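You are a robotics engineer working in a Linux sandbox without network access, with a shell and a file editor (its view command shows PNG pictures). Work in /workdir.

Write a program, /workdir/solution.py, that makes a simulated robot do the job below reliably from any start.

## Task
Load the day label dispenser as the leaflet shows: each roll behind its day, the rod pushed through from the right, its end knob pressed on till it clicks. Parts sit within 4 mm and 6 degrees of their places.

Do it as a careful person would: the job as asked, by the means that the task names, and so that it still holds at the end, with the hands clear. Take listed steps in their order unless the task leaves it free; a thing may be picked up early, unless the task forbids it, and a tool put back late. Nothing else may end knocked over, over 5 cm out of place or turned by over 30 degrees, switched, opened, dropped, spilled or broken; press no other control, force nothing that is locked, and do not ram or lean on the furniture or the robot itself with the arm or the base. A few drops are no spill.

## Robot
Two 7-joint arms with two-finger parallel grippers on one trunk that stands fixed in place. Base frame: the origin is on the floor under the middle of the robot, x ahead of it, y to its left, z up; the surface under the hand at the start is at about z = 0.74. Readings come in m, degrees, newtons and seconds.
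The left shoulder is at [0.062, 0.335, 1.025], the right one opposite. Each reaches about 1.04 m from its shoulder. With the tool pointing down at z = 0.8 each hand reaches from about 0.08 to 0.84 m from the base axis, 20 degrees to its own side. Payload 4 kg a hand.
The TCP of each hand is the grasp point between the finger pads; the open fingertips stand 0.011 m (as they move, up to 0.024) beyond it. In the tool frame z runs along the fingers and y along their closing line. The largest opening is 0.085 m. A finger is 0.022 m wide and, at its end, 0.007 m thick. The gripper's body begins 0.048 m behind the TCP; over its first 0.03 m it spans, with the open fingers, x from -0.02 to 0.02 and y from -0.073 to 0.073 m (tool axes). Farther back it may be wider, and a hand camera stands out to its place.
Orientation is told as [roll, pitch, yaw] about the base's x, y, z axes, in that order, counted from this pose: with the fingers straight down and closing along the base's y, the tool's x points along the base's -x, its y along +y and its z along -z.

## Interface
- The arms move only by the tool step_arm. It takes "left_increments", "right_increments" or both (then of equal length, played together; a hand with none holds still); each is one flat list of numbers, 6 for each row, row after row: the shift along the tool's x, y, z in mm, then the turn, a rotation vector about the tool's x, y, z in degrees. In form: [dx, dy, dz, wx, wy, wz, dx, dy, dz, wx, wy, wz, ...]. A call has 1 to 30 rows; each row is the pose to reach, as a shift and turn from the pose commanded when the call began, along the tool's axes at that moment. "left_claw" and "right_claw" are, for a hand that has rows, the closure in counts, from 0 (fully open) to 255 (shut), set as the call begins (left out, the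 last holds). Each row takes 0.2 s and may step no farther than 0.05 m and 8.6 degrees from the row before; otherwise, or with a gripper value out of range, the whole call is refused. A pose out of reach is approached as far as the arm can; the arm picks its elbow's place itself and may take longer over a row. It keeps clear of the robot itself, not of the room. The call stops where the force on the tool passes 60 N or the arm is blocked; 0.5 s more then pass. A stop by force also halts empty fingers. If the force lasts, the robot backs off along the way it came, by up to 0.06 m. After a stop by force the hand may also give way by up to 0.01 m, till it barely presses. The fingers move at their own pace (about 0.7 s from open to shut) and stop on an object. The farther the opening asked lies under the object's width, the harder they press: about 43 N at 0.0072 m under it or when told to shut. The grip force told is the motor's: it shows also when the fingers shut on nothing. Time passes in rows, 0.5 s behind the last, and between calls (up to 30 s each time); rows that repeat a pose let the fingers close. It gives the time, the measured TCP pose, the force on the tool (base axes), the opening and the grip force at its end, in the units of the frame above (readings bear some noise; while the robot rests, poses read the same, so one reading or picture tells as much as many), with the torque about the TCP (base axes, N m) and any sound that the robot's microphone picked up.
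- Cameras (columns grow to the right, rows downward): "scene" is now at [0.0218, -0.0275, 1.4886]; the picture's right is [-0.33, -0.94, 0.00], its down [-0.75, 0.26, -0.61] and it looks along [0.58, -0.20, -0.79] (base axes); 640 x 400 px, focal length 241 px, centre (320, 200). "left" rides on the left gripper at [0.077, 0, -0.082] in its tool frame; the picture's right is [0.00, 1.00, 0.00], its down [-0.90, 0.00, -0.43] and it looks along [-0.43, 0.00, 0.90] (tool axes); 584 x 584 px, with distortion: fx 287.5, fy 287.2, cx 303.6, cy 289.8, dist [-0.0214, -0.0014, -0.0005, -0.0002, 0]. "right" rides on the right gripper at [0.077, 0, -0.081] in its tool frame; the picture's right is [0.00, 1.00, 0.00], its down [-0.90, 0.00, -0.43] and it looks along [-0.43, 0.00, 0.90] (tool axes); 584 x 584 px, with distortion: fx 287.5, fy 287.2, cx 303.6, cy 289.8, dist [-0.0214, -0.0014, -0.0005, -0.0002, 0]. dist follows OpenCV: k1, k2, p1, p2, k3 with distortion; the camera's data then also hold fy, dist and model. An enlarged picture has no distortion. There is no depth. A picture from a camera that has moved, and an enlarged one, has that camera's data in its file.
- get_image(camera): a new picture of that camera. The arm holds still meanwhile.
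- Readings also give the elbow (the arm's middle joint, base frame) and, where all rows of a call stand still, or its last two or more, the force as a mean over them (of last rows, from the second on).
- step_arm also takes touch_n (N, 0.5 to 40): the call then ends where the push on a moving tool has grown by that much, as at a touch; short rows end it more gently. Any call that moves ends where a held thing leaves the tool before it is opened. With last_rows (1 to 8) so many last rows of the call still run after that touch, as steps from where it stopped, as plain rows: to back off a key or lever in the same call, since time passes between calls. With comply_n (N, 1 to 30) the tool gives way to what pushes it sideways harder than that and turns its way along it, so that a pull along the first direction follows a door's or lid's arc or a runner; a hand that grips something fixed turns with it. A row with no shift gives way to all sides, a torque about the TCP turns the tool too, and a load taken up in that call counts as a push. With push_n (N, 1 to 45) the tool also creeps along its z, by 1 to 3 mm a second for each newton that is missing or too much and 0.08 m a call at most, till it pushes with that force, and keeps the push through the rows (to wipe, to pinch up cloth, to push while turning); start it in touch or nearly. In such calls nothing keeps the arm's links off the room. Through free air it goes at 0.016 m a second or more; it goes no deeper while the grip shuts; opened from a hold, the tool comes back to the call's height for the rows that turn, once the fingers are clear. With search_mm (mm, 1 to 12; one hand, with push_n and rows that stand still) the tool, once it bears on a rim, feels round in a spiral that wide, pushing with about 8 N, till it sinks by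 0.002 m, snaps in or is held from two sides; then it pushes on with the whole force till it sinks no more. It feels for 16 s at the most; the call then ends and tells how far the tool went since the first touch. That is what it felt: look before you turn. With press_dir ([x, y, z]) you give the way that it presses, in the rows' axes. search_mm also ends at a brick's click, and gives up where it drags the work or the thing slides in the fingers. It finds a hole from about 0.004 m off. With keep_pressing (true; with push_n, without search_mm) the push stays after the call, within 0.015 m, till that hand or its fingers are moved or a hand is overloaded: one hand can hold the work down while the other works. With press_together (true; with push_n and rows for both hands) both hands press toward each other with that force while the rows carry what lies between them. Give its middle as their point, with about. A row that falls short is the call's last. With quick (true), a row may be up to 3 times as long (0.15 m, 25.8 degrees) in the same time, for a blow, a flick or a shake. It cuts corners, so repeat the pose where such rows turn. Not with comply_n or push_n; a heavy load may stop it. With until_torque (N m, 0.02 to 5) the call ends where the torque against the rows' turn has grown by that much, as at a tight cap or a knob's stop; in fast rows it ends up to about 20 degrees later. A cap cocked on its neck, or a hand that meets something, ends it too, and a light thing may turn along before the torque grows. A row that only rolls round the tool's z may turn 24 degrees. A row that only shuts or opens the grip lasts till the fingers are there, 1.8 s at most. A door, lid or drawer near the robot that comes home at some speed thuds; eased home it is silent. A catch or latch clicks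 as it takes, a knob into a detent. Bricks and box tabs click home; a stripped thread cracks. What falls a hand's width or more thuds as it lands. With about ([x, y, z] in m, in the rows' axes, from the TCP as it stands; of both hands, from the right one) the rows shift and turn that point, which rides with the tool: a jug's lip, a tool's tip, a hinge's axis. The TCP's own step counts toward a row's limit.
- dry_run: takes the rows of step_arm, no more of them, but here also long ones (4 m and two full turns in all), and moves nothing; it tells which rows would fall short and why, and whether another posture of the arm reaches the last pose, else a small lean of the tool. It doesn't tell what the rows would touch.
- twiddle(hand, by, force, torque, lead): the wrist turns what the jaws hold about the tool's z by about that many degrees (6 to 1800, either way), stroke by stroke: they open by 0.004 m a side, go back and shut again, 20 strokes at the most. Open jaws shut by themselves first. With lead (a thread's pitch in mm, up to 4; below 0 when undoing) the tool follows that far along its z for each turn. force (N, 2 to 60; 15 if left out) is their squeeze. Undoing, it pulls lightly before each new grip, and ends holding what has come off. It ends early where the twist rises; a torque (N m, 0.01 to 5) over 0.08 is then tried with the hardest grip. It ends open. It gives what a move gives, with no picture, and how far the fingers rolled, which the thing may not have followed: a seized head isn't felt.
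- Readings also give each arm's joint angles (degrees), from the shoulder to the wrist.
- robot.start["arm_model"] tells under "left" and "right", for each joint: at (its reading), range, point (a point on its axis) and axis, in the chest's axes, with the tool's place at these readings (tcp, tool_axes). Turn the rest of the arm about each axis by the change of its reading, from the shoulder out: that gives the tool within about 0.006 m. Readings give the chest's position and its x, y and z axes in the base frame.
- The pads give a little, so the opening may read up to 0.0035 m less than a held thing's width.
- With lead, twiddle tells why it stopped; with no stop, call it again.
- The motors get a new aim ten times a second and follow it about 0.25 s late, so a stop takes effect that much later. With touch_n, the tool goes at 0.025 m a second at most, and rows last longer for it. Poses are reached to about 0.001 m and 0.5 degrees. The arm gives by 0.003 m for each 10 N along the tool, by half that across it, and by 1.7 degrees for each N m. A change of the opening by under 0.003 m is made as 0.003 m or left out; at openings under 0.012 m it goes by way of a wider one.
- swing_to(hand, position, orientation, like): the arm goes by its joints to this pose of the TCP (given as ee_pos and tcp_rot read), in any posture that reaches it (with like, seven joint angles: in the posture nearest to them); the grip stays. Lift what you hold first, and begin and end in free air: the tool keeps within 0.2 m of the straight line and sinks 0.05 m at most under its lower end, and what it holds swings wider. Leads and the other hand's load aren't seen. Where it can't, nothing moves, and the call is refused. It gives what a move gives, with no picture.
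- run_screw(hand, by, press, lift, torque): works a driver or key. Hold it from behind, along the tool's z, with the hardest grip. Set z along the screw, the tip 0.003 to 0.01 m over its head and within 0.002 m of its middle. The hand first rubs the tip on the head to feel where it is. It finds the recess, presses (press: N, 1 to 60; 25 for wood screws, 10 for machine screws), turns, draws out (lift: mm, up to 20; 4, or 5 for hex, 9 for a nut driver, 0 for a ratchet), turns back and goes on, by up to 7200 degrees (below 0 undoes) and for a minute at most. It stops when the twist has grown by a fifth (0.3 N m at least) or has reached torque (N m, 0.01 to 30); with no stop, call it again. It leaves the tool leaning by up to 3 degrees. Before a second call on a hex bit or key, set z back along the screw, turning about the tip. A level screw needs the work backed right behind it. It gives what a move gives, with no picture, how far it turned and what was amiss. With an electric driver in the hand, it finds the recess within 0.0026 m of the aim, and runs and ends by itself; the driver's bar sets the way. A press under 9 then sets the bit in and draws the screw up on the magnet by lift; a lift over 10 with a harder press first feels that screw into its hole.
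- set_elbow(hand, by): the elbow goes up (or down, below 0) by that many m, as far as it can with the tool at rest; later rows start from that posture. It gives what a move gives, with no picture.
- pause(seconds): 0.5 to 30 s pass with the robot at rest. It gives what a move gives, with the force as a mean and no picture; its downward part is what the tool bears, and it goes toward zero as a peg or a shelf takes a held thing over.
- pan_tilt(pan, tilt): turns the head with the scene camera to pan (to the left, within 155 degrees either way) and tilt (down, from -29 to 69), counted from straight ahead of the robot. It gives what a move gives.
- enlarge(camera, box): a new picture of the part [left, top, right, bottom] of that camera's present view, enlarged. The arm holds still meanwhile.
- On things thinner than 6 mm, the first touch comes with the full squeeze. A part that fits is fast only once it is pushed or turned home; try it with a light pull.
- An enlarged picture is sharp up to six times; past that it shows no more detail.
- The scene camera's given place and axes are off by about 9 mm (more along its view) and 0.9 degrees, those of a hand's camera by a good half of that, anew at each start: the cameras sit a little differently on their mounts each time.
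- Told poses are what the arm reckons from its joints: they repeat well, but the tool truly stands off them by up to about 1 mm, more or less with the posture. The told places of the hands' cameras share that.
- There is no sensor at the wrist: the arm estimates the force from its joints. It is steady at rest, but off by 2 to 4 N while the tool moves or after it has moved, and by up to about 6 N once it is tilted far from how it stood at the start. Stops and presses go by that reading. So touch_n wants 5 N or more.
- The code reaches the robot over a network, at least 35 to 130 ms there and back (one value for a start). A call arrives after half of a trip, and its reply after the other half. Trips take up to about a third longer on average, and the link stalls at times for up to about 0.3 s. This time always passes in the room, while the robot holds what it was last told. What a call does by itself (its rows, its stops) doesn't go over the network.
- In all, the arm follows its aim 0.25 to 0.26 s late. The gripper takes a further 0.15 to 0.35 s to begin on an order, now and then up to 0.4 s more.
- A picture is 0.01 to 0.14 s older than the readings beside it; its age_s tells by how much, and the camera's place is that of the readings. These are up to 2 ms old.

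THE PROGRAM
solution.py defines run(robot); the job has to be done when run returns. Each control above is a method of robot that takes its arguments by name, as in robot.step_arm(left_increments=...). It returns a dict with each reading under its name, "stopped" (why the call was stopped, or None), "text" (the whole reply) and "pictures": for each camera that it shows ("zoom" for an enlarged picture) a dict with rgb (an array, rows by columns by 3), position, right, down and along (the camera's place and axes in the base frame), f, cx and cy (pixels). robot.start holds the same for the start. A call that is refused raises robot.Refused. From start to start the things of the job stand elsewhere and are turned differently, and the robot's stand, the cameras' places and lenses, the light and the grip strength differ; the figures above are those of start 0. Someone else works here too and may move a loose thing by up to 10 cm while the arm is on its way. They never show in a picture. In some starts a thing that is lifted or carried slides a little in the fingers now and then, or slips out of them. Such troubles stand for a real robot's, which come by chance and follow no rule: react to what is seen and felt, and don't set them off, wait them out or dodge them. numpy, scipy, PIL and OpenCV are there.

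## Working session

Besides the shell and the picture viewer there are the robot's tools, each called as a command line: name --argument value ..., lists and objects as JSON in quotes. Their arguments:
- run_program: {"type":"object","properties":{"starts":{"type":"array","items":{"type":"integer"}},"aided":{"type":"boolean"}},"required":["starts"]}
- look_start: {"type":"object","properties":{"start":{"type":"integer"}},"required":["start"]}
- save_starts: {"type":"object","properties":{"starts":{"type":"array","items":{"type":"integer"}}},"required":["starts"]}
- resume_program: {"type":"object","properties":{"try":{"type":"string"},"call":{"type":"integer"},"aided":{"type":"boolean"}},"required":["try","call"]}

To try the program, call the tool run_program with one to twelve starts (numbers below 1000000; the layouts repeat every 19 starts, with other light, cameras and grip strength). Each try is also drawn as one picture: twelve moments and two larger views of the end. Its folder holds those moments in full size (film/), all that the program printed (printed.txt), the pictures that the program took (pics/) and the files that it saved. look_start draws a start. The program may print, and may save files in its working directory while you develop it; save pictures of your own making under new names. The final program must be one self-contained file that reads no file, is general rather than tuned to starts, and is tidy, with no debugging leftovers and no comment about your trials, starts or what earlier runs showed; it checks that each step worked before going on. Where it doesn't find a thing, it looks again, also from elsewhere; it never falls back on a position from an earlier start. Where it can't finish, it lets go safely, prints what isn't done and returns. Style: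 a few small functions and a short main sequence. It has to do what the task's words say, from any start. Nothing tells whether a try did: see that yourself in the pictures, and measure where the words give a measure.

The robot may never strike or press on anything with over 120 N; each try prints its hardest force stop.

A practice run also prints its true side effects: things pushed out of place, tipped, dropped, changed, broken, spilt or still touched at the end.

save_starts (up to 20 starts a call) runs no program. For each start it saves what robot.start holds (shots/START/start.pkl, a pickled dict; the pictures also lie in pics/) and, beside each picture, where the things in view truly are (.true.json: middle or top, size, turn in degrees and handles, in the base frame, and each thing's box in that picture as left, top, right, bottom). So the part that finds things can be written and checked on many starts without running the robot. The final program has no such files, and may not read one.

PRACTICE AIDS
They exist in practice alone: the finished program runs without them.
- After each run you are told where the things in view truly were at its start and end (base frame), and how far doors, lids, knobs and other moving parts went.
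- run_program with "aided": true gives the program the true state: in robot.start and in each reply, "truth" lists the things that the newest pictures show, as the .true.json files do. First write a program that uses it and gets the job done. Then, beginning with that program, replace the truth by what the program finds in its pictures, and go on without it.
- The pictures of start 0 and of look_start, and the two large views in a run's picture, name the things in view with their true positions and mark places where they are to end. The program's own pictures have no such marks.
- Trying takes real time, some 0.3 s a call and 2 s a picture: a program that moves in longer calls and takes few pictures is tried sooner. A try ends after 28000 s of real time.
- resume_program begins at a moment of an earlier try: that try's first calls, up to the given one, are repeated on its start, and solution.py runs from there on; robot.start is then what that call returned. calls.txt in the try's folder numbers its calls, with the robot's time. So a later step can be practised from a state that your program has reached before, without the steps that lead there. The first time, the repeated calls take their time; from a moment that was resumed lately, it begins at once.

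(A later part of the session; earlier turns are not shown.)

View /tmp/a.png

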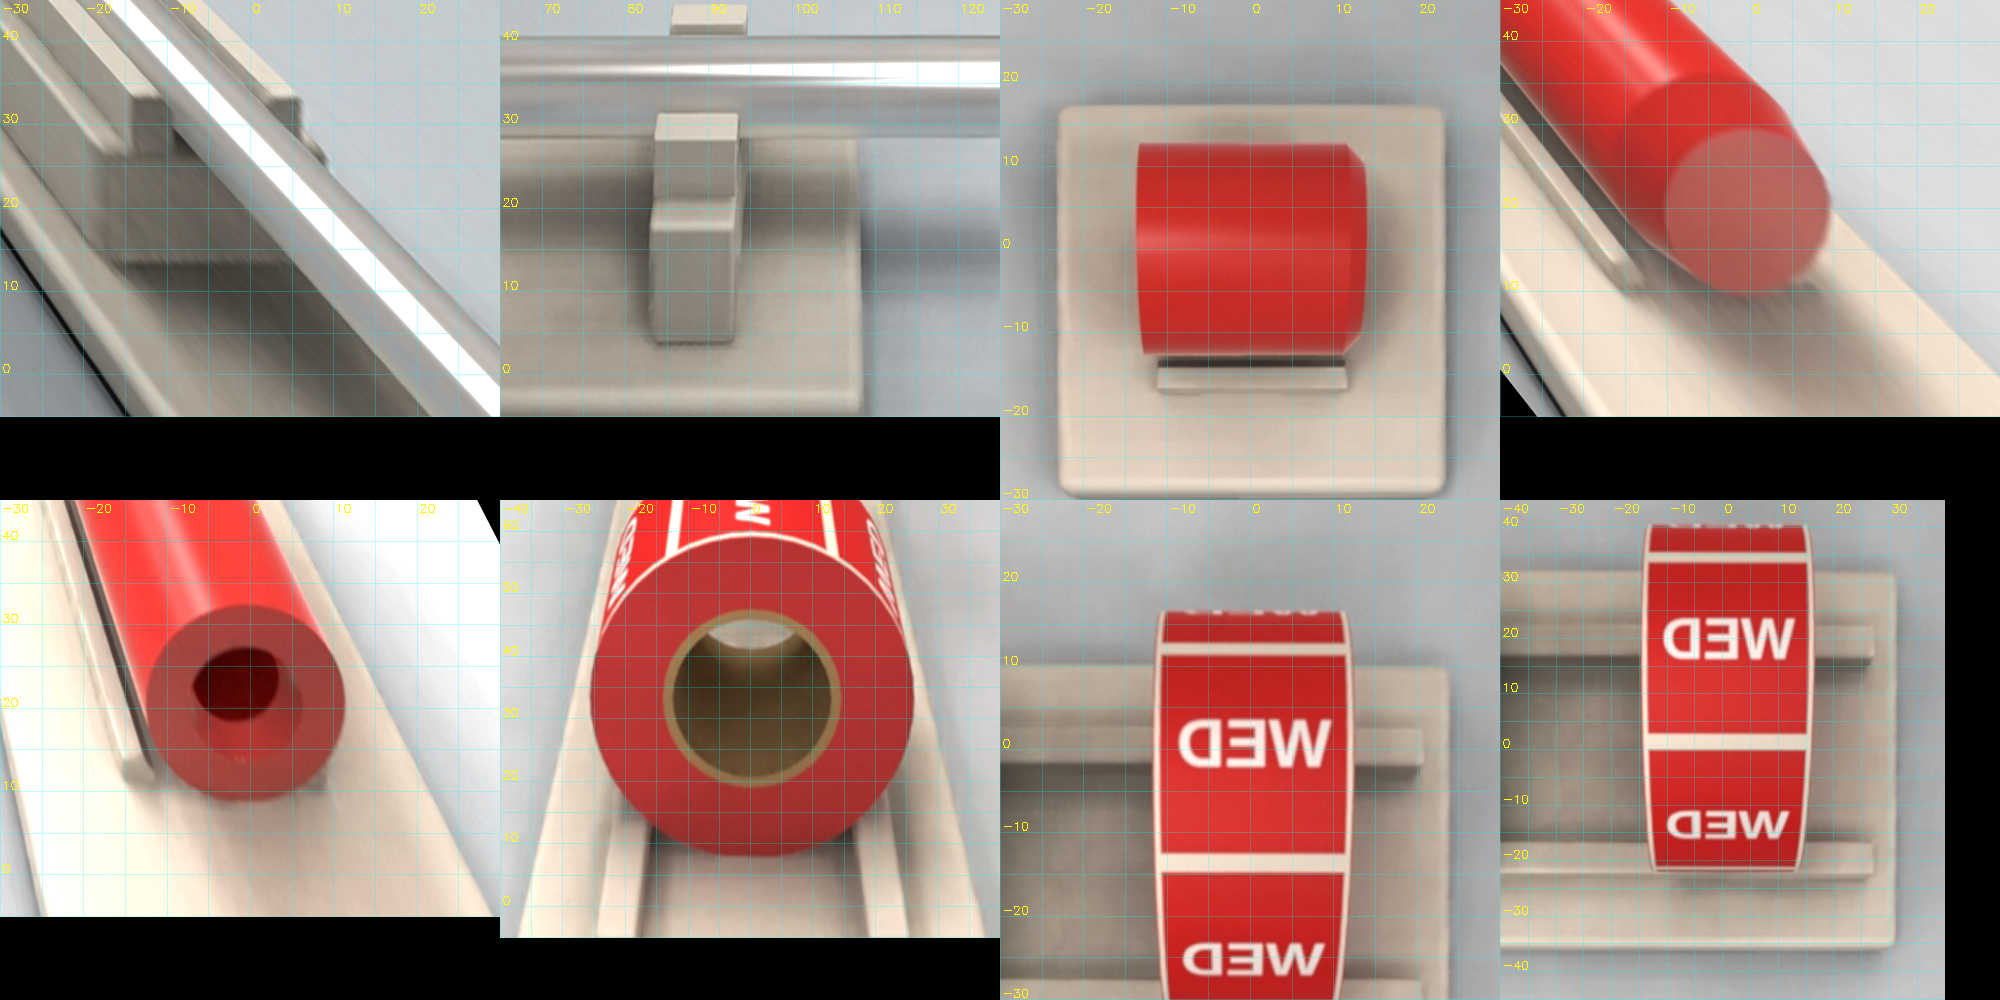

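```bash
cd /workdir; ls; ls dev; cat dev/core.py
```

```text
cal4.pkl
cal4b.pkl
col.py
dev
dv.py
g0.py
g1.py
g2.py
g3.py
lane.py
lay.py
ld.py
lib0.py
m1.py
m2.py
m3.py
mont.py
pics
reach.py
runs
shots
solution.py
start0
t.py
t1.py
tab.py
top.py
core.py
job0.py
t.py
vis.py
import cv2
import numpy as np
from scipy.ndimage import gaussian_filter1d
from scipy.optimize import least_squares
from scipy.spatial.transform import Rotation

inv = np.linalg.inv
norm = np.linalg.norm
TABLE = 740.0
DOWN = np.diag([-1.0, 1.0, -1.0, 1.0])
WRIST = 310.0
REACH = 705.0


def shift(x=0.0, y=0.0, z=0.0):
    T = np.eye(4)
    T[:3, 3] = x, y, z
    return T


def turn(x=0.0, y=0.0, z=0.0):
    T = np.eye(4)
    T[:3, :3] = Rotation.from_rotvec([x, y, z], degrees=True).as_matrix()
    return T


def twist(v):
    return shift(*v[:3]) @ turn(*v[3:6])


def untwist(T):
    return np.r_[T[:3, 3], Rotation.from_matrix(T[:3, :3]).as_rotvec(degrees=True)]


def apply(T, points):
    return np.asarray(points, float) @ T[:3, :3].T + T[:3, 3]


def heading(T):
    return np.degrees(np.arctan2(-T[0, 1], T[1, 1]))


class Hand:
    def __init__(self, robot, name):
        self.robot, self.name = robot, name
        self.side = 1 if name == "left" else -1
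        self.shoulder = np.array([62.0, 335.0 * self.side, 1025.0])
        self.mount = np.eye(4)
        self.read(robot.start)
        self.lens = inv(self.pose) @ View(robot.start["pictures"][name]).told

    def read(self, reply):
        self.reply = reply
        self.pose = shift(*1000 * np.array(reply[self.name + "_ee_pos"]))
        self.pose[:3, :3] = Rotation.from_euler("xyz", reply[self.name + "_tcp_rot"], degrees=True).as_matrix() @ DOWN[:3, :3]
        self.opening = 1000 * reply[self.name + "_opening"]
        self.force = np.array(reply[self.name + "_wrist_force"])
        return reply

    def reaches(self, T):
        return norm(apply(T, [0, 0, -WRIST]) - self.shoulder) < REACH

    def move(self, *poses, step=45.0, width=None, **options):
        path, last = [], self.pose
        for goal in poses:
            way = untwist(inv(last) @ goal)
            n = int(max(norm(way[:3]) / step, norm(way[3:]) / 8.0)) + 1
            path += [last @ twist(way * (i + 1) / n) for i in range(n)]
            last = goal
        if width is not None:
            options[self.name + "_claw"] = int(np.clip(3 * (85 - width), 0, 255))
        while path:
            rows = [float(v) for T in path[:30] for v in untwist(inv(self.pose) @ T)]
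            path = path[30:]
            self.read(self.robot.step_arm(**{self.name + "_increments": rows}, **options))
            if self.reply["stopped"]:
                return False
        return True

    def grip(self, width):
        self.read(self.robot.step_arm(**{self.name + "_increments": [0.0] * 6, self.name + "_claw": int(np.clip(3 * (85 - width), 0, 255))}))
        return self.opening

    def travel(self, goal, clear=870.0, **options):
        up, over = self.pose.copy(), goal.copy()
        up[2, 3], over[2, 3] = max(up[2, 3], clear), max(over[2, 3], clear)
        return self.move(up, over, goal, **options)

    def rest_pose(self):
        return shift(380, 430 * self.side, 980) @ turn(z=180) @ DOWN

    def park(self):
        if norm(self.pose[:3, 3] - self.rest_pose()[:3, 3]) > 10:
            self.travel(self.rest_pose())

    def vantage(self, target, distance, spin=180, lean=0):
        way = target[:2] - self.shoulder[:2]
        axis = np.array([way[1], -way[0]]) / norm(way)
        for angle in range(lean, 60, 3):
            T = shift(*target) @ turn(*(angle * axis)) @ turn(z=spin) @ DOWN @ shift(0.15 * distance, 0, -distance) @ shift(*-self.lens[:3, 3])
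            if self.reaches(T):
                break
        return T

    def look(self, points=None):
        if points is None:
            return View(self.robot.get_image(camera=self.name)["pictures"][self.name], self.mount)
        view = View(self.robot.start["pictures"][self.name])
        uv = view.project(points, self.pose @ self.lens @ self.mount).clip(0, view.size)
        half = min(max(np.ptp(uv, axis=0).max() / 2 + 8, 48), view.size[0] / 2)
        middle = ((uv.min(0) + uv.max(0)) / 2).clip(half, view.size - half)
        box = [int(v) for v in np.r_[middle - half, middle + half]]
        return View(self.robot.enlarge(camera=self.name, box=box)["pictures"]["zoom"], self.mount)
```

```bash
cd /workdir; cat dev/vis.py; cat dev/job0.py
```

```text
# ---------------------------------------------------------------- pictures

PITCH = 31.0
STRIP = (-51.0, 10.4)
DAYS = {"Monday": (220, 1.1), "Tuesday": (48, 1.35), "Wednesday": (1, 1.15), "Thursday": (21, 0.62),
        "Friday": (133, 0.85), "Saturday": (25, 1.35), "Sunday": None}
UPRIGHT = np.array([1, 1, 0, 0, 0, 1.0])


class View:
    def __init__(self, picture, mount=np.eye(4)):
        self.told = shift(*1000 * picture["position"])
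        axes = np.stack([picture["right"], picture["down"], picture["along"]], 1)
        self.told[:3, :3] = Rotation.from_matrix(axes).as_matrix()
        self.pose = self.told @ mount
        self.f = np.array([picture["f"], picture.get("fy", picture["f"])])
        self.centre = np.array([picture["cx"], picture["cy"]]) - 0.5
        self.dist = np.array(picture.get("dist", np.zeros(5)), float)
        self.rgb = picture["rgb"].astype(np.float32)
        self.size = np.array(self.rgb.shape[1::-1])

    def project(self, points, pose=None):
        q = apply(inv(self.pose if pose is None else pose), points)
        x, y = np.moveaxis(np.clip(q[..., :2] / np.maximum(q[..., 2:], 1.0), -2.5, 2.5), -1, 0)
        k1, k2, p1, p2, _ = self.dist
        r = x * x + y * y
        s = 1 + r * (k1 + r * k2)
        bent = [x * s + 2 * p1 * x * y + p2 * (r + 2 * x * x), y * s + p1 * (r + 2 * y * y) + 2 * p2 * x * y]
        return self.centre + self.f * np.stack(bent, -1)

    def shows(self, uv, margin=0):
        return ((uv >= margin) & (uv <= self.size - 1 - margin)).all(-1)

    def sample(self, uv, image=None):
        return cv2.remap(self.rgb if image is None else image, uv.astype(np.float32), None, cv2.INTER_LINEAR, borderMode=cv2.BORDER_REPLICATE)


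GRID = np.stack(np.meshgrid(np.arange(250.0, 1000, 2.5), np.arange(-720.0, 720, 2.5), indexing="ij"), -1)


def plan(view, height):
    uv = view.project(np.dstack([GRID, np.full(GRID.shape[:2], TABLE + height)]))
    rgb, seen = view.sample(uv), view.shows(uv)
    pixels = view.sample(uv)[seen]
    grey = pixels.mean(1)
    table = np.median(pixels[grey > np.percentile(grey, 50)], 0)
    return np.where(seen[..., None], rgb / table, 1.0).astype(np.float32)


def likeness(rgb, colour):
    hue, sat, val = np.moveaxis(cv2.cvtColor(rgb, cv2.COLOR_RGB2HSV), -1, 0)
    if colour is None:
        return np.clip((0.55 - val) / 0.2, 0, 1) * np.clip((0.4 - sat) / 0.15, 0, 1)
    off = (hue - colour[0] + 180) % 360 - 180
    return np.exp(-(off / 14) ** 2 - (np.log((val + 0.01) / colour[1]) / 0.55) ** 2) * np.clip((sat - 0.25) / 0.2, 0, 1)


def peaks(maps, spots, yaws, count):
    best, best_yaw = np.full(GRID.shape[:2], -1.0), np.zeros(GRID.shape[:2])
    for yaw in yaws:
        total = 0
        for image, (x, y) in zip(maps, apply(turn(z=yaw), spots)[:, :2] / 2.5):
            total = total + cv2.warpAffine(image, np.array([[1, 0, -y], [0, 1, -x]]), image.shape[::-1])
        best_yaw[total > best] = yaw
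        best = np.maximum(best, total)
    found = []
    for _ in range(count):
        i, j = np.unravel_index(best.argmax(), best.shape)
        found.append((best[i, j], shift(*GRID[i, j], TABLE) @ turn(z=best_yaw[i, j])))
        cv2.circle(best, (int(j), int(i)), 4, -1, -1)
    return found


def match(view, outline, T, reach):
    points, tangents, outward, sign = outline(apply(inv(T), view.pose[:3, 3]))
    uv = view.project(apply(T, points))
    along = view.project(apply(T, points + 0.1 * tangents)) - uv
    normal = along[:, ::-1] * [1, -1] / (norm(along, axis=1)[:, None] + 1e-9)
    normal *= np.where((normal * (view.project(apply(T, points + 0.1 * outward)) - uv)).sum(1) < 0, -1, 1)[:, None]
    scale = view.f[0] / np.maximum(apply(inv(view.pose) @ T, points)[:, 2], 1)
    inside = view.shows(uv, 4)
    points, uv, normal, scale, sign = points[inside], uv[inside], normal[inside], scale[inside], sign[inside]
    if not len(points):
        return points, uv, normal, scale, np.zeros(0, bool)
    span = np.maximum(reach * scale, 1.5)
    steps = np.arange(-np.ceil(span.max()) - 3, np.ceil(span.max()) + 3.1, 0.5)
    line = uv[:, None] + steps[:, None] * normal[:, None]
    side = normal[:, None, ::-1] * [1, -1]
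    profile = sum(view.sample(line + k * side) for k in (-1.5, 0, 1.5)) / 3
    slope = 2 * gaussian_filter1d(profile, 1.6, axis=1, order=1) / (profile.mean((1, 2), keepdims=True) + 20)
    strength = np.where(sign[:, None] == 0, norm(slope, axis=2), (slope * sign[:, None, None]).max(2))
    crest = (strength >= np.roll(strength, 1, 1)) & (strength > np.roll(strength, -1, 1)) & (np.abs(steps) <= span[:, None])
    k = (crest * np.maximum(strength, 0) ** 0.5 * np.exp(-(steps / span[:, None]) ** 2)).argmax(1).clip(1, len(steps) - 2)
    a, b, c = (strength[np.arange(len(k)), k + d] for d in (-1, 0, 1))
    offset = steps[k] + 0.25 * np.clip((a - c) / (a - 2 * b + c - 1e-9), -2, 2)
    return points, uv + offset[:, None] * normal, normal, scale, crest[np.arange(len(k)), k] & (b > 0.02)


def fit(views, outline, T, slack, reaches=(4, 2.5, 1.5, 1)):
    slack = np.r_[slack, 0.3]
    free, start, v = np.flatnonzero(slack), T, np.zeros(7)
    for reach in reaches:
        matches = [match(view, outline, T, reach) for view in views]

        def misses(values):
            v[free] = values
            moved = start @ twist(v)
            return np.concatenate([((((view.project(apply(moved, p)) - uv) * n).sum(1) + v[6]) / scale)[ok]
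                                   for view, (p, uv, n, scale, ok) in zip(views, matches)])

        def cost(values):
            e = misses(values) / (0.25 * reach)
            return np.r_[np.sign(e) * np.sqrt(np.log1p(e * e)), values / slack[free]]

        miss = misses(least_squares(cost, v[free], method="lm").x)
        T = start @ twist(v)
    return T, (np.abs(miss) < 0.5).sum() / max(sum(len(m[0]) for m in matches), 20)


def bay(i):
    return (3 - i) * PITCH


def strip_outline(eye):
    rows = []
    for i in range(7):
        for s in (-1, 1):
            for t in (-0.35, -0.12, 0.12, 0.35):
                rows.append([s * 9.6, bay(i) + t * 27.8, 0, 0, 1, 0, s, 0, 0])
                rows.append([t * 19.2, bay(i) + s * 13.9, 0, 1, 0, 0, 0, s, 0])
    rows = np.array(rows)
    return rows[:, :3] + [STRIP[0], 0, STRIP[1]], rows[:, 3:6], rows[:, 6:], np.ones(len(rows))


def find_dispenser(view, slack=(10, 10, 5, 1, 1, 5)):
    rgb = plan(view, STRIP[1])
    maps = [cv2.blur(likeness(rgb, colour), (11, 11)) for colour in DAYS.values()]
    guesses = peaks(maps, [[0, bay(i), 0] for i in range(7)], range(0, 360, 3), 4)
    fits = [fit([view], strip_outline, T @ shift(-STRIP[0]), slack, (6, 4, 3, 2, 1)) + (score,) for score, T in guesses]
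    return max(fits, key=lambda f: f[1])


STRIP_CORNERS = np.array([[STRIP[0] + x, y, STRIP[1]] for x in (-12, 12) for y in (-110, 110)])
np.set_printoptions(precision=1,suppress=True,linewidth=200)

def calibrate(hand, D):
    seen = []
    for distance, spin, lean in ((320, 180, 0), (220, 90, 0), (260, 180, 28), (200, 180, 0), (220, 270, 0), (260, 270, 28)):
        hand.travel(hand.vantage(apply(D, [-30, 0, 10]), distance, spin, lean))
        view = hand.look(apply(D, STRIP_CORNERS * [1, 1.1, 1]))
        T, support = max((fit([view], strip_outline, G, (10, 10, 10, 1, 1, 3), (5, 3, 2, 1, 1)) for G in (D, find_dispenser(view)[0])), key=lambda f: f[1])
        print('cal', hand.name, hand.reply['stopped'], untwist(T), round(support, 2), hand.reply[hand.name+'_joint angles'])
        if support > 0.85:
            seen.append((view, view.project(apply(T, STRIP_CORNERS))))

    def misses(v):
        corners = apply(D @ twist([*v[6:9], 0, 0, v[9]]), STRIP_CORNERS)
        errors = [(view.project(corners, view.told @ twist(v[:6])) - uv).ravel() * 220 / view.f[0] for view, uv in seen]
        return np.r_[np.concatenate(errors) / 0.3, v[:6] / [5, 5, 5, .5, .5, .5], (D[2, 3] + v[8] - TABLE) / 1.0]
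    s = least_squares(misses, np.zeros(10))
    hand.mount = twist(s.x[:6])
    D = D @ twist([*s.x[6:9], 0, 0, s.x[9]])
    print('mount', np.round(s.x[:6], 2).tolist(), 'D', np.round(untwist(D), 2).tolist(), 'rms', 0.3 * s.fun.std())
    return D


def tips(width):
    return np.interp(width, [0, 25, 52, 69, 85], [24.2, 23.9, 20.8, 16.6, 11])


def hold(lean, spin, depth, side=0):
    return turn(y=-lean) @ turn(x=side) @ turn(z=spin) @ DOWN @ shift(z=depth)


def least_lean(hand, frames):
    for lean in range(0, 60, 3):
        if all(hand.reaches(T @ hold(lean, 0, -12)) for T in frames):
            return lean
    return 99


def truth(robot, name):
    out = {}
    for r in [robot.start]:
        for t in r['truth']:
            if name in t['name']: out[tuple(t['centre'])] = t
    return sorted(out.values(), key=lambda t: -t['centre'][1])


def where(hand, D):
    hand.travel(hand.vantage(apply(D, [-51, 0, 10]), 230, 180 + heading(D)))
    view = hand.look(apply(D, STRIP_CORNERS))
    T, q = fit([view], strip_outline, D, (5, 5, 1, 0, 0, 3))
    print('  D', hand.name, np.round(untwist(T), 2).tolist(), round(q, 2))
    return T


def run(robot):
    L, R = Hand(robot, 'left'), Hand(robot, 'right')
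    D = max((find_dispenser(View(robot.start['pictures'][c])) for c in ('left', 'right')), key=lambda f: f[1])[0]
    D = shift(*D[:2, 3], TABLE) @ turn(z=heading(D))
    for h in (L, R):
        p = h.rest_pose()
        h.read(robot.swing_to(hand=h.name, position=list(p[:3, 3] / 1000), orientation=[0, 0, 180], like=[0, 20, 0, 90, 0, 70, 0]))
    for h in (L, R):
        D = calibrate(h, D); h.park()
    dv = [shift(*1000 * np.array(t['centre'])) @ turn(z=t['yaw'] + 90) @ shift(z=-38) for t in truth(robot, 'divider')]
    G = shift(z=66)
    for i, V in enumerate(dv):
        S = D @ shift(0, bay(i + .5), 10)
        lean, h = min(((least_lean(h, [T @ G @ shift(z=z) for T in (V, S) for z in (0, 85)]), h) for h in (R, L)), key=lambda a: a[0])
        (L if h is R else R).park()
        H = G @ hold(lean, 180, -12)
        h.travel(shift(z=30) @ V @ H, width=22)
        h.move(V @ H, step=15)
        w = h.grip(0); print('div', i, h.name, lean, w, h.force)
        box = np.array([[x, y, z] for x in (-35, 35) for y in (-5, 5) for z in (0, 76)])
        if i in (0, 3): h.look(); h.look(apply(V, box))
        h.move(shift(z=85) @ V @ H)
        if i in (0, 3): h.look(apply(h.pose @ inv(H), box))
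        h.travel(shift(z=28) @ S @ H, clear=915)
        if i in (0, 3): h.look(); h.look(apply(h.pose @ inv(H), box))
        f0 = h.force
        h.move(shift(z=-3) @ S @ H, step=4, touch_n=8)
        print('   in', untwist(inv(S) @ h.pose @ inv(H)), h.force - f0, (h.reply['stopped'] or '')[:40], h.reply[h.name+'_joint angles'])
        h.grip(14)
        h.move(shift(z=40) @ h.pose, step=20)
    D = where(h, D)
    rl = {t['name'].split()[0].capitalize(): np.array(t['centre']) * 1000 for t in truth(robot, 'label roll')}
    a = rl['Wednesday'] - rl['Tuesday']; ry = np.degrees(np.arctan2(-a[0], a[1]))
    for i, day in enumerate(DAYS):
        V = shift(*rl[day]) @ turn(z=ry); S = D @ shift(0, bay(i), 35.5)
        lean, h = min(((least_lean(h, [S @ shift(z=z) for z in (0, 80)]) + .3 * least_lean(h, [V @ shift(z=z) for z in (0, 80)]), h) for h in (L, R)), key=lambda a: a[0])
        (L if h is R else R).park()
        l0, l1 = [least_lean(h, [T @ shift(z=z) for z in (0, 80)]) for T in (V, S)]
        H0, H1 = [hold(l, 180 + 90 * h.side, 6 - tips(51)) for l in (l0, l1)]
        h.travel(shift(z=40) @ V @ H0, width=70)
        h.move(V @ H0, step=15)
        w = h.grip(45); print('roll', day, h.name, l0, l1, w, h.reply[h.name + '_gripper_force'])
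        h.move(shift(z=100) @ V @ H0)
        h.travel(shift(z=82) @ S @ H1, clear=880)
        if i in (0, 3): h.look()
        f0 = h.force
        h.move(shift(z=-2) @ S @ H1, step=5, touch_n=7)
        print('   in', untwist(inv(S) @ h.pose @ inv(H1)), h.force - f0, (h.reply['stopped'] or '')[:40], h.reply[h.name+'_joint angles'])
        h.move(shift(z=2) @ h.pose)
        h.grip(57)
        h.move(shift(z=80) @ h.pose, step=20)
    D = where(h, D)
    h.look()
    h.park()
    print('ROD')
    t = truth(robot, 'rod')[0]
    V = shift(*1000 * np.array(t['centre'])) @ turn(z=(t['yaw'] + 90) % 180 - 90) @ shift(y=-120)
    S = D @ shift(0, -126, 38)
    def grasp(h, frames, side, depth):
        for lean in range(0, 60, 3):
            H = hold(lean, 180 + 90 * h.side, depth, side)
            if all(h.reaches(T @ H) for T in frames): return H
    H0 = grasp(R, [V, V @ shift(z=60)], 25, 5 - 24); H1 = grasp(R, [S, S @ shift(y=-250)], 25, 5 - 24)
    R.travel(shift(z=40) @ V @ H0, width=45)
    R.look()
    R.move(V @ H0, step=15); f0 = R.force
    print(R.grip(0), R.force, R.reply['right_joint angles'])
    rodbox = np.array([[x, y, z] for x in (-15, 15) for y in (150, 260) for z in (-15, 15)])
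    R.look(); R.look(apply(R.pose @ inv(H0), rodbox))
    R.move(shift(z=60) @ V @ H0, step=15); print('lifted', R.force - f0, R.reply['right_wrist_torque'])
    R.look(); R.look(apply(R.pose @ inv(H0), rodbox))
    R.travel(S @ shift(y=-250) @ H1, clear=840)
    R.look(); R.look(apply(R.pose @ inv(H1), rodbox))
    L.travel(L.vantage(apply(D, [0, -120, 38]), 250, 180)); L.look(apply(D, [[-30, -200, 30], [30, -100, 50]]))
    L.park()
    R.move(S @ shift(y=3) @ H1, step=5, touch_n=8)
    print('   in', untwist(inv(S) @ R.pose @ inv(H1)), R.force, (R.reply['stopped'] or '')[:40], R.reply['right_joint angles'])
    print('KNOB')
    t = truth(robot, 'knob')[0]
    V = shift(*1000 * np.array(t['centre'])) @ turn(z=t['yaw'])
    D = where(L, D)
    S = D @ shift(0, 126, 38)
    K0 = grasp(L, [V, V @ shift(z=60)], -25, 5 - 24); K1 = grasp(L, [S, S @ shift(y=50)], -25, 5 - 24)
    L.travel(shift(z=40) @ V @ K0, width=45); L.look()
    L.move(V @ K0, step=15); print(L.grip(0))
    L.travel(S @ shift(y=35) @ K1, clear=840); L.look(); L.look(apply(S, [[-25, -20, -15], [25, 55, 20]]))
    for f in (8, 20, 35):
        L.move(S @ shift(y=-12) @ K1, step=3, touch_n=f)
        print('   in', untwist(inv(S) @ L.pose @ inv(K1)), L.force, (L.reply['stopped'] or '')[:40], L.reply['left_joint angles'], [(k, v) for k, v in L.reply.items() if 'sound' in k or 'heard' in k])
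        print([l for l in L.reply['text'].splitlines() if 'click' in l])
        L.look(apply(S, [[-25, -20, -15], [25, 25, 20]]))
    for h in (L, R):
        h.read(L.reply); h.grip(40); h.move(h.pose @ shift(z=-60)); h.park()
```

```bash
cd /workdir; cat ld.py lay.py dv.py mont.py g0.py t1.py; cat dev/t.py; ls runs; ls runs/007_start0 runs/007_start0/pics | head -80; ls shots/0 shots/0/pics; cat shots/0/pics/*left*.true.json | head -80
```

```text
exec(open('/workdir/dev/core.py').read()+open('/workdir/dev/vis.py').read())
from dv import load,loadrun
from PIL import Image
np.set_printoptions(precision=1,suppress=True,linewidth=200)
import json,numpy as np
def things(s):
    T={}
    for c in ['scene','left','right']:
        for t in json.load(open(f'shots/{s}/pics/000_{c}.true.json'))['things']: T[(t['name'],tuple(t['centre']))]=t
    return list(T.values())
def layout(s):
    T=things(s); g=lambda n:[t for t in T if n in t['name']]
    d=g('label dispenser')[0]; yaw=(d['yaw']+90+90)%180-90
    dv=sorted(g('divider'),key=lambda t:-t['centre'][1])
    rl={t['name'][:3]:np.array(t['centre']) for t in g('label roll')}
    a=rl['wed']-rl['tue']; ry=np.degrees(np.arctan2(-a[0],a[1]))
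    rod=g('rod')[0]; kn=g('knob')[0]
    return dict(d=np.array(d['centre']),dyaw=yaw,dv=[np.array(t['centre']) for t in dv],vyaw=dv[0]['yaw']+90,rl=rl,ryaw=ry,rod=np.array(rod['centre']),rodyaw=(rod['yaw']+90)%180-90,knob=np.array(kn['centre']),kyaw=kn['yaw'])
import numpy as np, cv2, json, glob, os
from PIL import Image
from scipy.spatial.transform import Rotation as Rot
from scipy.optimize import least_squares
from scipy.ndimage import map_coordinates
def load(f):
    f=f.replace('.png','').replace('.json','')
    d=json.load(open(f+'.json')); d={k:(np.array(v) if isinstance(v,list) else v) for k,v in d.items()}
    d['rgb']=np.array(Image.open(f+'.png').convert('RGB')); d['name']=os.path.basename(f); return d
def loadrun(run):
    out=[];cam=None
    for f in sorted(glob.glob(run+'/pics/*.png')):
        p=load(f); k=p['name'].split('_')[1]
        if k!='zoom': cam=k
        p['cam']=cam; out.append(p)
    return out
def campose(p,c=None):
    A=np.stack([p['right'],p['down'],p['along']],1); u,_,vt=np.linalg.svd(A); A=u@vt; o=p['position']
    if c is not None: o=o+A@c[:3]; A=A@Rot.from_rotvec(c[3:6]).as_matrix()
    return o,A
def proj(p,X,c=None):
    o,A=campose(p,c); q=(np.asarray(X)-o)@A; x=q[...,0]/q[...,2]; y=q[...,1]/q[...,2]
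    if 'dist' in p:
        k1,k2,p1,p2,k3=p['dist']; r=x*x+y*y; s=1+r*(k1+r*(k2+r*k3))
        x,y=x*s+2*p1*x*y+p2*(r+2*x*x), y*s+p1*(r+2*y*y)+2*p2*x*y
    return np.stack([p['cx']-.5+p['f']*x,p['cy']-.5+p.get('fy',p['f'])*y],-1)
def ray(p,uv,c=None):
    o,A=campose(p,c); K=np.array([[p['f'],0,p['cx']-.5],[0,p.get('fy',p['f']),p['cy']-.5],[0,0,1]])
    n=cv2.undistortPoints(np.array(uv,float).reshape(-1,1,2),K,p.get('dist',np.zeros(5)).astype(float)).reshape(-1,2)
    d=np.c_[n,np.ones(len(n))]@A.T; return o,d/np.linalg.norm(d,axis=1)[:,None]
def Rz(a): return Rot.from_euler('z',a).as_matrix()
def plane_img(p,o,ex,ey,xr,yr,res,c=None):
    xs=np.arange(xr[0],xr[1],res); ys=np.arange(yr[0],yr[1],res)
    X=np.asarray(o)+xs[None,:,None]*np.asarray(ex)+ys[:,None,None]*np.asarray(ey)
    uv=proj(p,X,c).astype(np.float32); return cv2.remap(p['rgb'],uv[...,0],uv[...,1],cv2.INTER_CUBIC)
import sys,os
from PIL import Image,ImageDraw
def mont(files,out,cols=3,size=None):
    ims=[Image.open(f).convert('RGB') for f in files]
    if size: ims=[im.resize((size,int(im.height*size/im.width)),Image.LANCZOS) for im in ims]
    w=max(i.width for i in ims); h=max(i.height for i in ims)
    W=Image.new('RGB',(w*min(cols,len(ims)),h*((len(ims)+cols-1)//cols)))
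    for k,(im,f) in enumerate(zip(ims,files)):
        ImageDraw.Draw(im).text((3,3),os.path.basename(f),fill=(255,0,255)); W.paste(im,(w*(k%cols),h*(k//cols)))
    W.save(out)
if __name__=='__main__':
    mont(sys.argv[4:],sys.argv[1],int(sys.argv[2]),int(sys.argv[3]) or None)
from dv import *
import pickle
x=pickle.load(open('cal4b.pkl','rb'))
P4={p['name'][:3]:p for p in loadrun('runs/004_start4')}; P3={p['name'][:3]:p for p in loadrun('runs/003_start4')}
cal=lambda p:x[7:13] if p['cam']=='left' else x[13:19]
def grid(p,o,ex,ey,xr,yr,res=.1,gain=1.,step=5):
    im=plane_img(p,o,np.array(ex),np.array(ey),np.array(xr)/1000,np.array(yr)/1000,res/1000,cal(p))
    im=np.clip(im.astype(float)*gain,0,255).astype(np.uint8)[::-1].copy(); H,W=im.shape[:2]; ov=im.copy()
    for a in range(int(np.ceil(xr[0]/step))*step,int(xr[1]),step):
        u=int(round((a-xr[0])/res)); cv2.line(ov,(u,0),(u,H),(0,255,255),1)
        if a%(2*step)==0: cv2.putText(im,str(a),(u+2,12),0,.4,(255,255,0)); cv2.putText(ov,str(a),(u+2,12),0,.4,(255,255,0))
    for a in range(int(np.ceil(yr[0]/step))*step,int(yr[1]),step):
        v=H-1-int(round((a-yr[0])/res)); cv2.line(ov,(0,v),(W,v),(0,255,255),1)
        if a%(2*step)==0: cv2.putText(im,str(a),(2,v-2),0,.4,(255,255,0)); cv2.putText(ov,str(a),(2,v-2),0,.4,(255,255,0))
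    return cv2.addWeighted(im,.75,ov,.25,0)
def save(ims,cols=2,f='/tmp/a.png'):
    h=max(i.shape[0] for i in ims); w=max(i.shape[1] for i in ims); W=np.zeros((h*((len(ims)+cols-1)//cols),w*cols,3),np.uint8)
    for k,i in enumerate(ims): W[h*(k//cols):h*(k//cols)+i.shape[0],w*(k%cols):w*(k%cols)+i.shape[1]]=i
    Image.fromarray(W).save(f)
from ld import *
from lay import layout
import time
for s in range(19):
  l=layout(s); o=f'{s}'
  for c in ('scene','left','right'):
    t=time.time(); T,q,sc=find_dispenser(View(load(f'shots/{s}/pics/000_{c}')))
    o+=f" | {apply(T,[-10.5,0,28])-1000*l['d']} {heading(T)-l['dyaw']:.1f} q{q:.2f} s{sc:.1f}"
  print(o,round(time.time()-t,1))
def run(robot):
    L, R = Hand(robot, 'left'), Hand(robot, 'right')
    R.mount = twist([-1.42, 2.07, 6.81, -0.2, 0.25, 0.1])
    for h in (R,):
        p = h.rest_pose()
        h.read(robot.swing_to(hand=h.name, position=list(p[:3, 3] / 1000), orientation=[0, 0, 180], like=[0, 20, 0, 90, 0, 70, 0]))
    V = shift(718,-187.5,767) @ turn(z=8) @ shift(y=-120)
    rodbox = np.array([[x, y, z] for x in (-15, 15) for y in (150, 260) for z in (-25, 15)])
    for y, over in ((0,12),(75,6),(85,10)):
        H = shift(y=y) @ hold(0, 90, over - 24, 25)
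        R.travel(shift(z=40) @ V @ H, width=40, clear=820)
        R.move(V @ H, step=10); f0 = R.force
        print(y, over, R.grip(0), R.force, R.reply['right_gripper_force'])
        R.read(robot.pause(seconds=1)); f0=R.force; t0=np.array(R.reply['right_wrist_torque'])
        R.look(apply(R.pose @ inv(H), rodbox))
        R.move(shift(z=30) @ V @ H, step=10); R.read(robot.pause(seconds=1)); print('lifted', R.force - f0, (np.array(R.reply['right_wrist_torque'])-t0).tolist(), untwist(inv(V@H)@R.pose))
        R.look(apply(R.pose @ inv(H), rodbox))
        robot.pause(seconds=10)
        R.look(apply(R.pose @ inv(H), rodbox))
        R.move(V @ H, step=5); R.grip(40)
002_start4
003_start4
004_start4
005_start18
006_start0
007_start0
008_start0
009_start0
runs/007_start0:
calls.txt
film
film.png
pics
printed.txt
solution.py

runs/007_start0/pics:
000_left.json
000_left.png
000_right.json
000_right.png
000_scene.json
000_scene.png
006_zoom.json
006_zoom.png
009_zoom.json
009_zoom.png
012_zoom.json
012_zoom.png
014_zoom.json
014_zoom.png
017_zoom.json
017_zoom.png
019_zoom.json
019_zoom.png
023_zoom.json
023_zoom.png
026_zoom.json
026_zoom.png
029_zoom.json
029_zoom.png
031_zoom.json
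031_zoom.png
035_zoom.json
035_zoom.png
037_zoom.json
037_zoom.png
044_right.json
044_right.png
045_zoom.json
045_zoom.png
047_zoom.json
047_zoom.png
049_right.json
049_right.png
050_zoom.json
050_zoom.png
079_right.json
079_right.png
080_zoom.json
080_zoom.png
082_zoom.json
082_zoom.png
084_right.json
084_right.png
085_zoom.json
085_zoom.png
110_zoom.json
110_zoom.png
119_left.json
119_left.png
151_left.json
151_left.png
187_zoom.json
187_zoom.png
188_left.json
188_left.png
shots/0:
pics
start.pkl

shots/0/pics:
000_left.json
000_left.png
000_left.true.json
000_right.json
000_right.png
000_right.true.json
000_scene.json
000_scene.png
000_scene.true.json
{"time_s": 0.0, "things": [{"name": "label dispenser", "centre": [0.562, -0.042, 0.768], "size": [0.226, 0.109, 0.056], "yaw": -94.0, "tilt": 0, "foot_top_z": [0.74, 0.796], "box": [128, 251, 300, 340]}, {"name": "roll divider", "centre": [0.457, -0.3, 0.786], "size": [0.003, 0.065, 0.076], "yaw": -86.0, "tilt": 0, "foot_top_z": [0.748, 0.824], "box": [-13, 200, 42, 261]}, {"name": "roll divider", "centre": [0.46, -0.342, 0.786], "size": [0.003, 0.065, 0.076], "yaw": -86.0, "tilt": 0, "foot_top_z": [0.748, 0.824], "box": [-13, 204, -6, 259]}, {"name": "roll divider", "centre": [0.463, -0.384, 0.786], "size": [0.003, 0.065, 0.076], "yaw": -86.0, "tilt": 0, "foot_top_z": [0.748, 0.824]}, {"name": "roll divider", "centre": [0.466, -0.426, 0.786], "size": [0.003, 0.065, 0.076], "yaw": -86.0, "tilt": 0, "foot_top_z": [0.748, 0.824]}, {"name": "roll divider", "centre": [0.469, -0.468, 0.786], "size": [0.003, 0.065, 0.076], "yaw": -86.0, "tilt": 0, "foot_top_z": [0.748, 0.824]}, {"name": "roll divider", "centre": [0.472, -0.51, 0.786], "size": [0.003, 0.065, 0.076], "yaw": -86.0, "tilt": 0, "foot_top_z": [0.748, 0.824]}, {"name":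 "monday label roll", "centre": [0.412, 0.025, 0.773], "size": [0.051, 0.051, 0.024], "yaw": -88.0, "tilt": 90, "foot_top_z": [0.748, 0.799], "box": [243, 165, 270, 212]}, {"name": "tuesday label roll", "centre": [0.393, -0.142, 0.773], "size": [0.051, 0.051, 0.024], "yaw": -88.0, "tilt": 90, "foot_top_z": [0.748, 0.799], "box": [91, 149, 139, 198]}, {"name": "wednesday label roll", "centre": [0.432, 0.192, 0.773], "size": [0.051, 0.051, 0.024], "yaw": -88.0, "tilt": 90, "foot_top_z": [0.748, 0.799], "box": [378, 181, 412, 226]}, {"name": "thursday label roll", "centre": [0.399, -0.086, 0.773], "size": [0.051, 0.051, 0.024], "yaw": -88.0, "tilt": 90, "foot_top_z": [0.748, 0.799], "box": [142, 154, 183, 203]}, {"name": "friday label roll", "centre": [0.425, 0.136, 0.773], "size": [0.051, 0.051, 0.024], "yaw": -88.0, "tilt": 90, "foot_top_z": [0.748, 0.799], "box": [335, 176, 364, 222]}, {"name": "saturday label roll", "centre": [0.406, -0.031, 0.773], "size": [0.051, 0.051, 0.024], "yaw": -88.0, "tilt": 90, "foot_top_z": [0.748, 0.799], "box": [193, 159, 226, 207]}, {"name": "sunday label roll", "centre": [0.419, 0.08, 0.773], "size": [0.051, 0.051, 0.024], "yaw": -88.0, "tilt": 90, "foot_top_z": [0.748, 0.799], "box": [291, 170, 315, 216]}, {"name": "dispenser rod", "centre": [0.719, -0.187, 0.767], "size": [0.023, 0.023, 0.266], "yaw": -172.0, "tilt": 90, "foot_top_z": [0.755, 0.779], "box": [73, 368, 224, 395]}, {"name": "end knob", "centre": [0.676, 0.178, 0.76], "size": [0.024, 0.024, 0.026], "yaw": -26.0, "tilt": 90, "foot_top_z": [0.746, 0.773], "box": [354, 347, 374, 367]}]}
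```

View /workdir/start0/pics/000_scene.png

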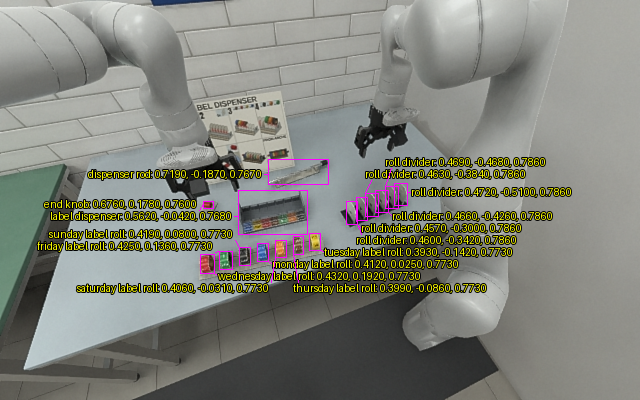

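```bash
cd /workdir; ls runs/003_start4/pics/*.png runs/004_start4/pics/*.png runs/008_start0/pics/*.png| xargs -n1 basename | tr '\n' ' '; python mont.py /tmp/a.png 5 380 $(ls runs/004_start4/pics/*.png | head -25)
```

```text
000_left.png 000_right.png 000_scene.png 003_left.png 004_zoom.png 005_zoom.png 008_left.png 009_zoom.png 010_zoom.png 012_left.png 013_zoom.png 014_zoom.png 015_zoom.png 017_left.png 018_zoom.png 019_zoom.png 022_left.png 023_zoom.png 025_left.png 026_zoom.png 028_left.png 029_zoom.png 032_left.png 033_zoom.png 035_left.png 036_zoom.png 040_right.png 041_zoom.png 042_zoom.png 045_right.png 046_zoom.png 048_right.png 049_zoom.png 050_zoom.png 051_zoom.png 000_left.png 000_right.png 000_scene.png 003_left.png 004_zoom.png 007_left.png 008_zoom.png 010_left.png 011_zoom.png 014_left.png 015_zoom.png 017_left.png 018_zoom.png 020_left.png 021_zoom.png 024_left.png 025_zoom.png 027_left.png 028_zoom.png 030_left.png 031_zoom.png 034_left.png 035_zoom.png 037_left.png 038_zoom.png 040_left.png 041_zoom.png 044_left.png 045_zoom.png 047_left.png 048_zoom.png 050_left.png 051_zoom.png 054_left.png 055_zoom.png 059_right.png 060_zoom.png 062_right.png 063_zoom.png 065_right.png 066_zoom.png 069_right.png 070_zoom.png 072_right.png 073_zoom.png 075_right.png 076_zoom.png 079_right.png 080_zoom.png 082_right.png 083_zoom.png 085_right.png 086_zoom.png 089_right.png 090_zoom.png 092_right.png 093_zoom.png 096_right.png 097_zoom.png 099_right.png 100_zoom.png 103_right.png 104_zoom.png 106_right.png 107_zoom.png 109_right.png 110_zoom.png 113_right.png 114_zoom.png 116_right.png 117_zoom.png 119_right.png 120_zoom.png 000_left.png 000_right.png 000_scene.png 006_zoom.png 009_zoom.png 012_zoom.png 014_zoom.png 017_zoom.png 019_zoom.png 023_zoom.png 026_zoom.png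 029_zoom.png 031_zoom.png 034_zoom.png 036_zoom.png 043_right.png 044_zoom.png 046_zoom.png 048_right.png 049_zoom.png 078_right.png 079_zoom.png 081_zoom.png 084_right.png 085_zoom.png 110_zoom.png 118_left.png 150_left.png 187_zoom.png 188_left.png 192_right.png 195_right.png 196_zoom.png 198_right.png 199_zoom.png 201_right.png 202_zoom.png 204_zoom.png 209_zoom.png 211_left.png 215_left.png 216_zoom.png 219_zoom.png 221_zoom.png 223_zoom.png 
```

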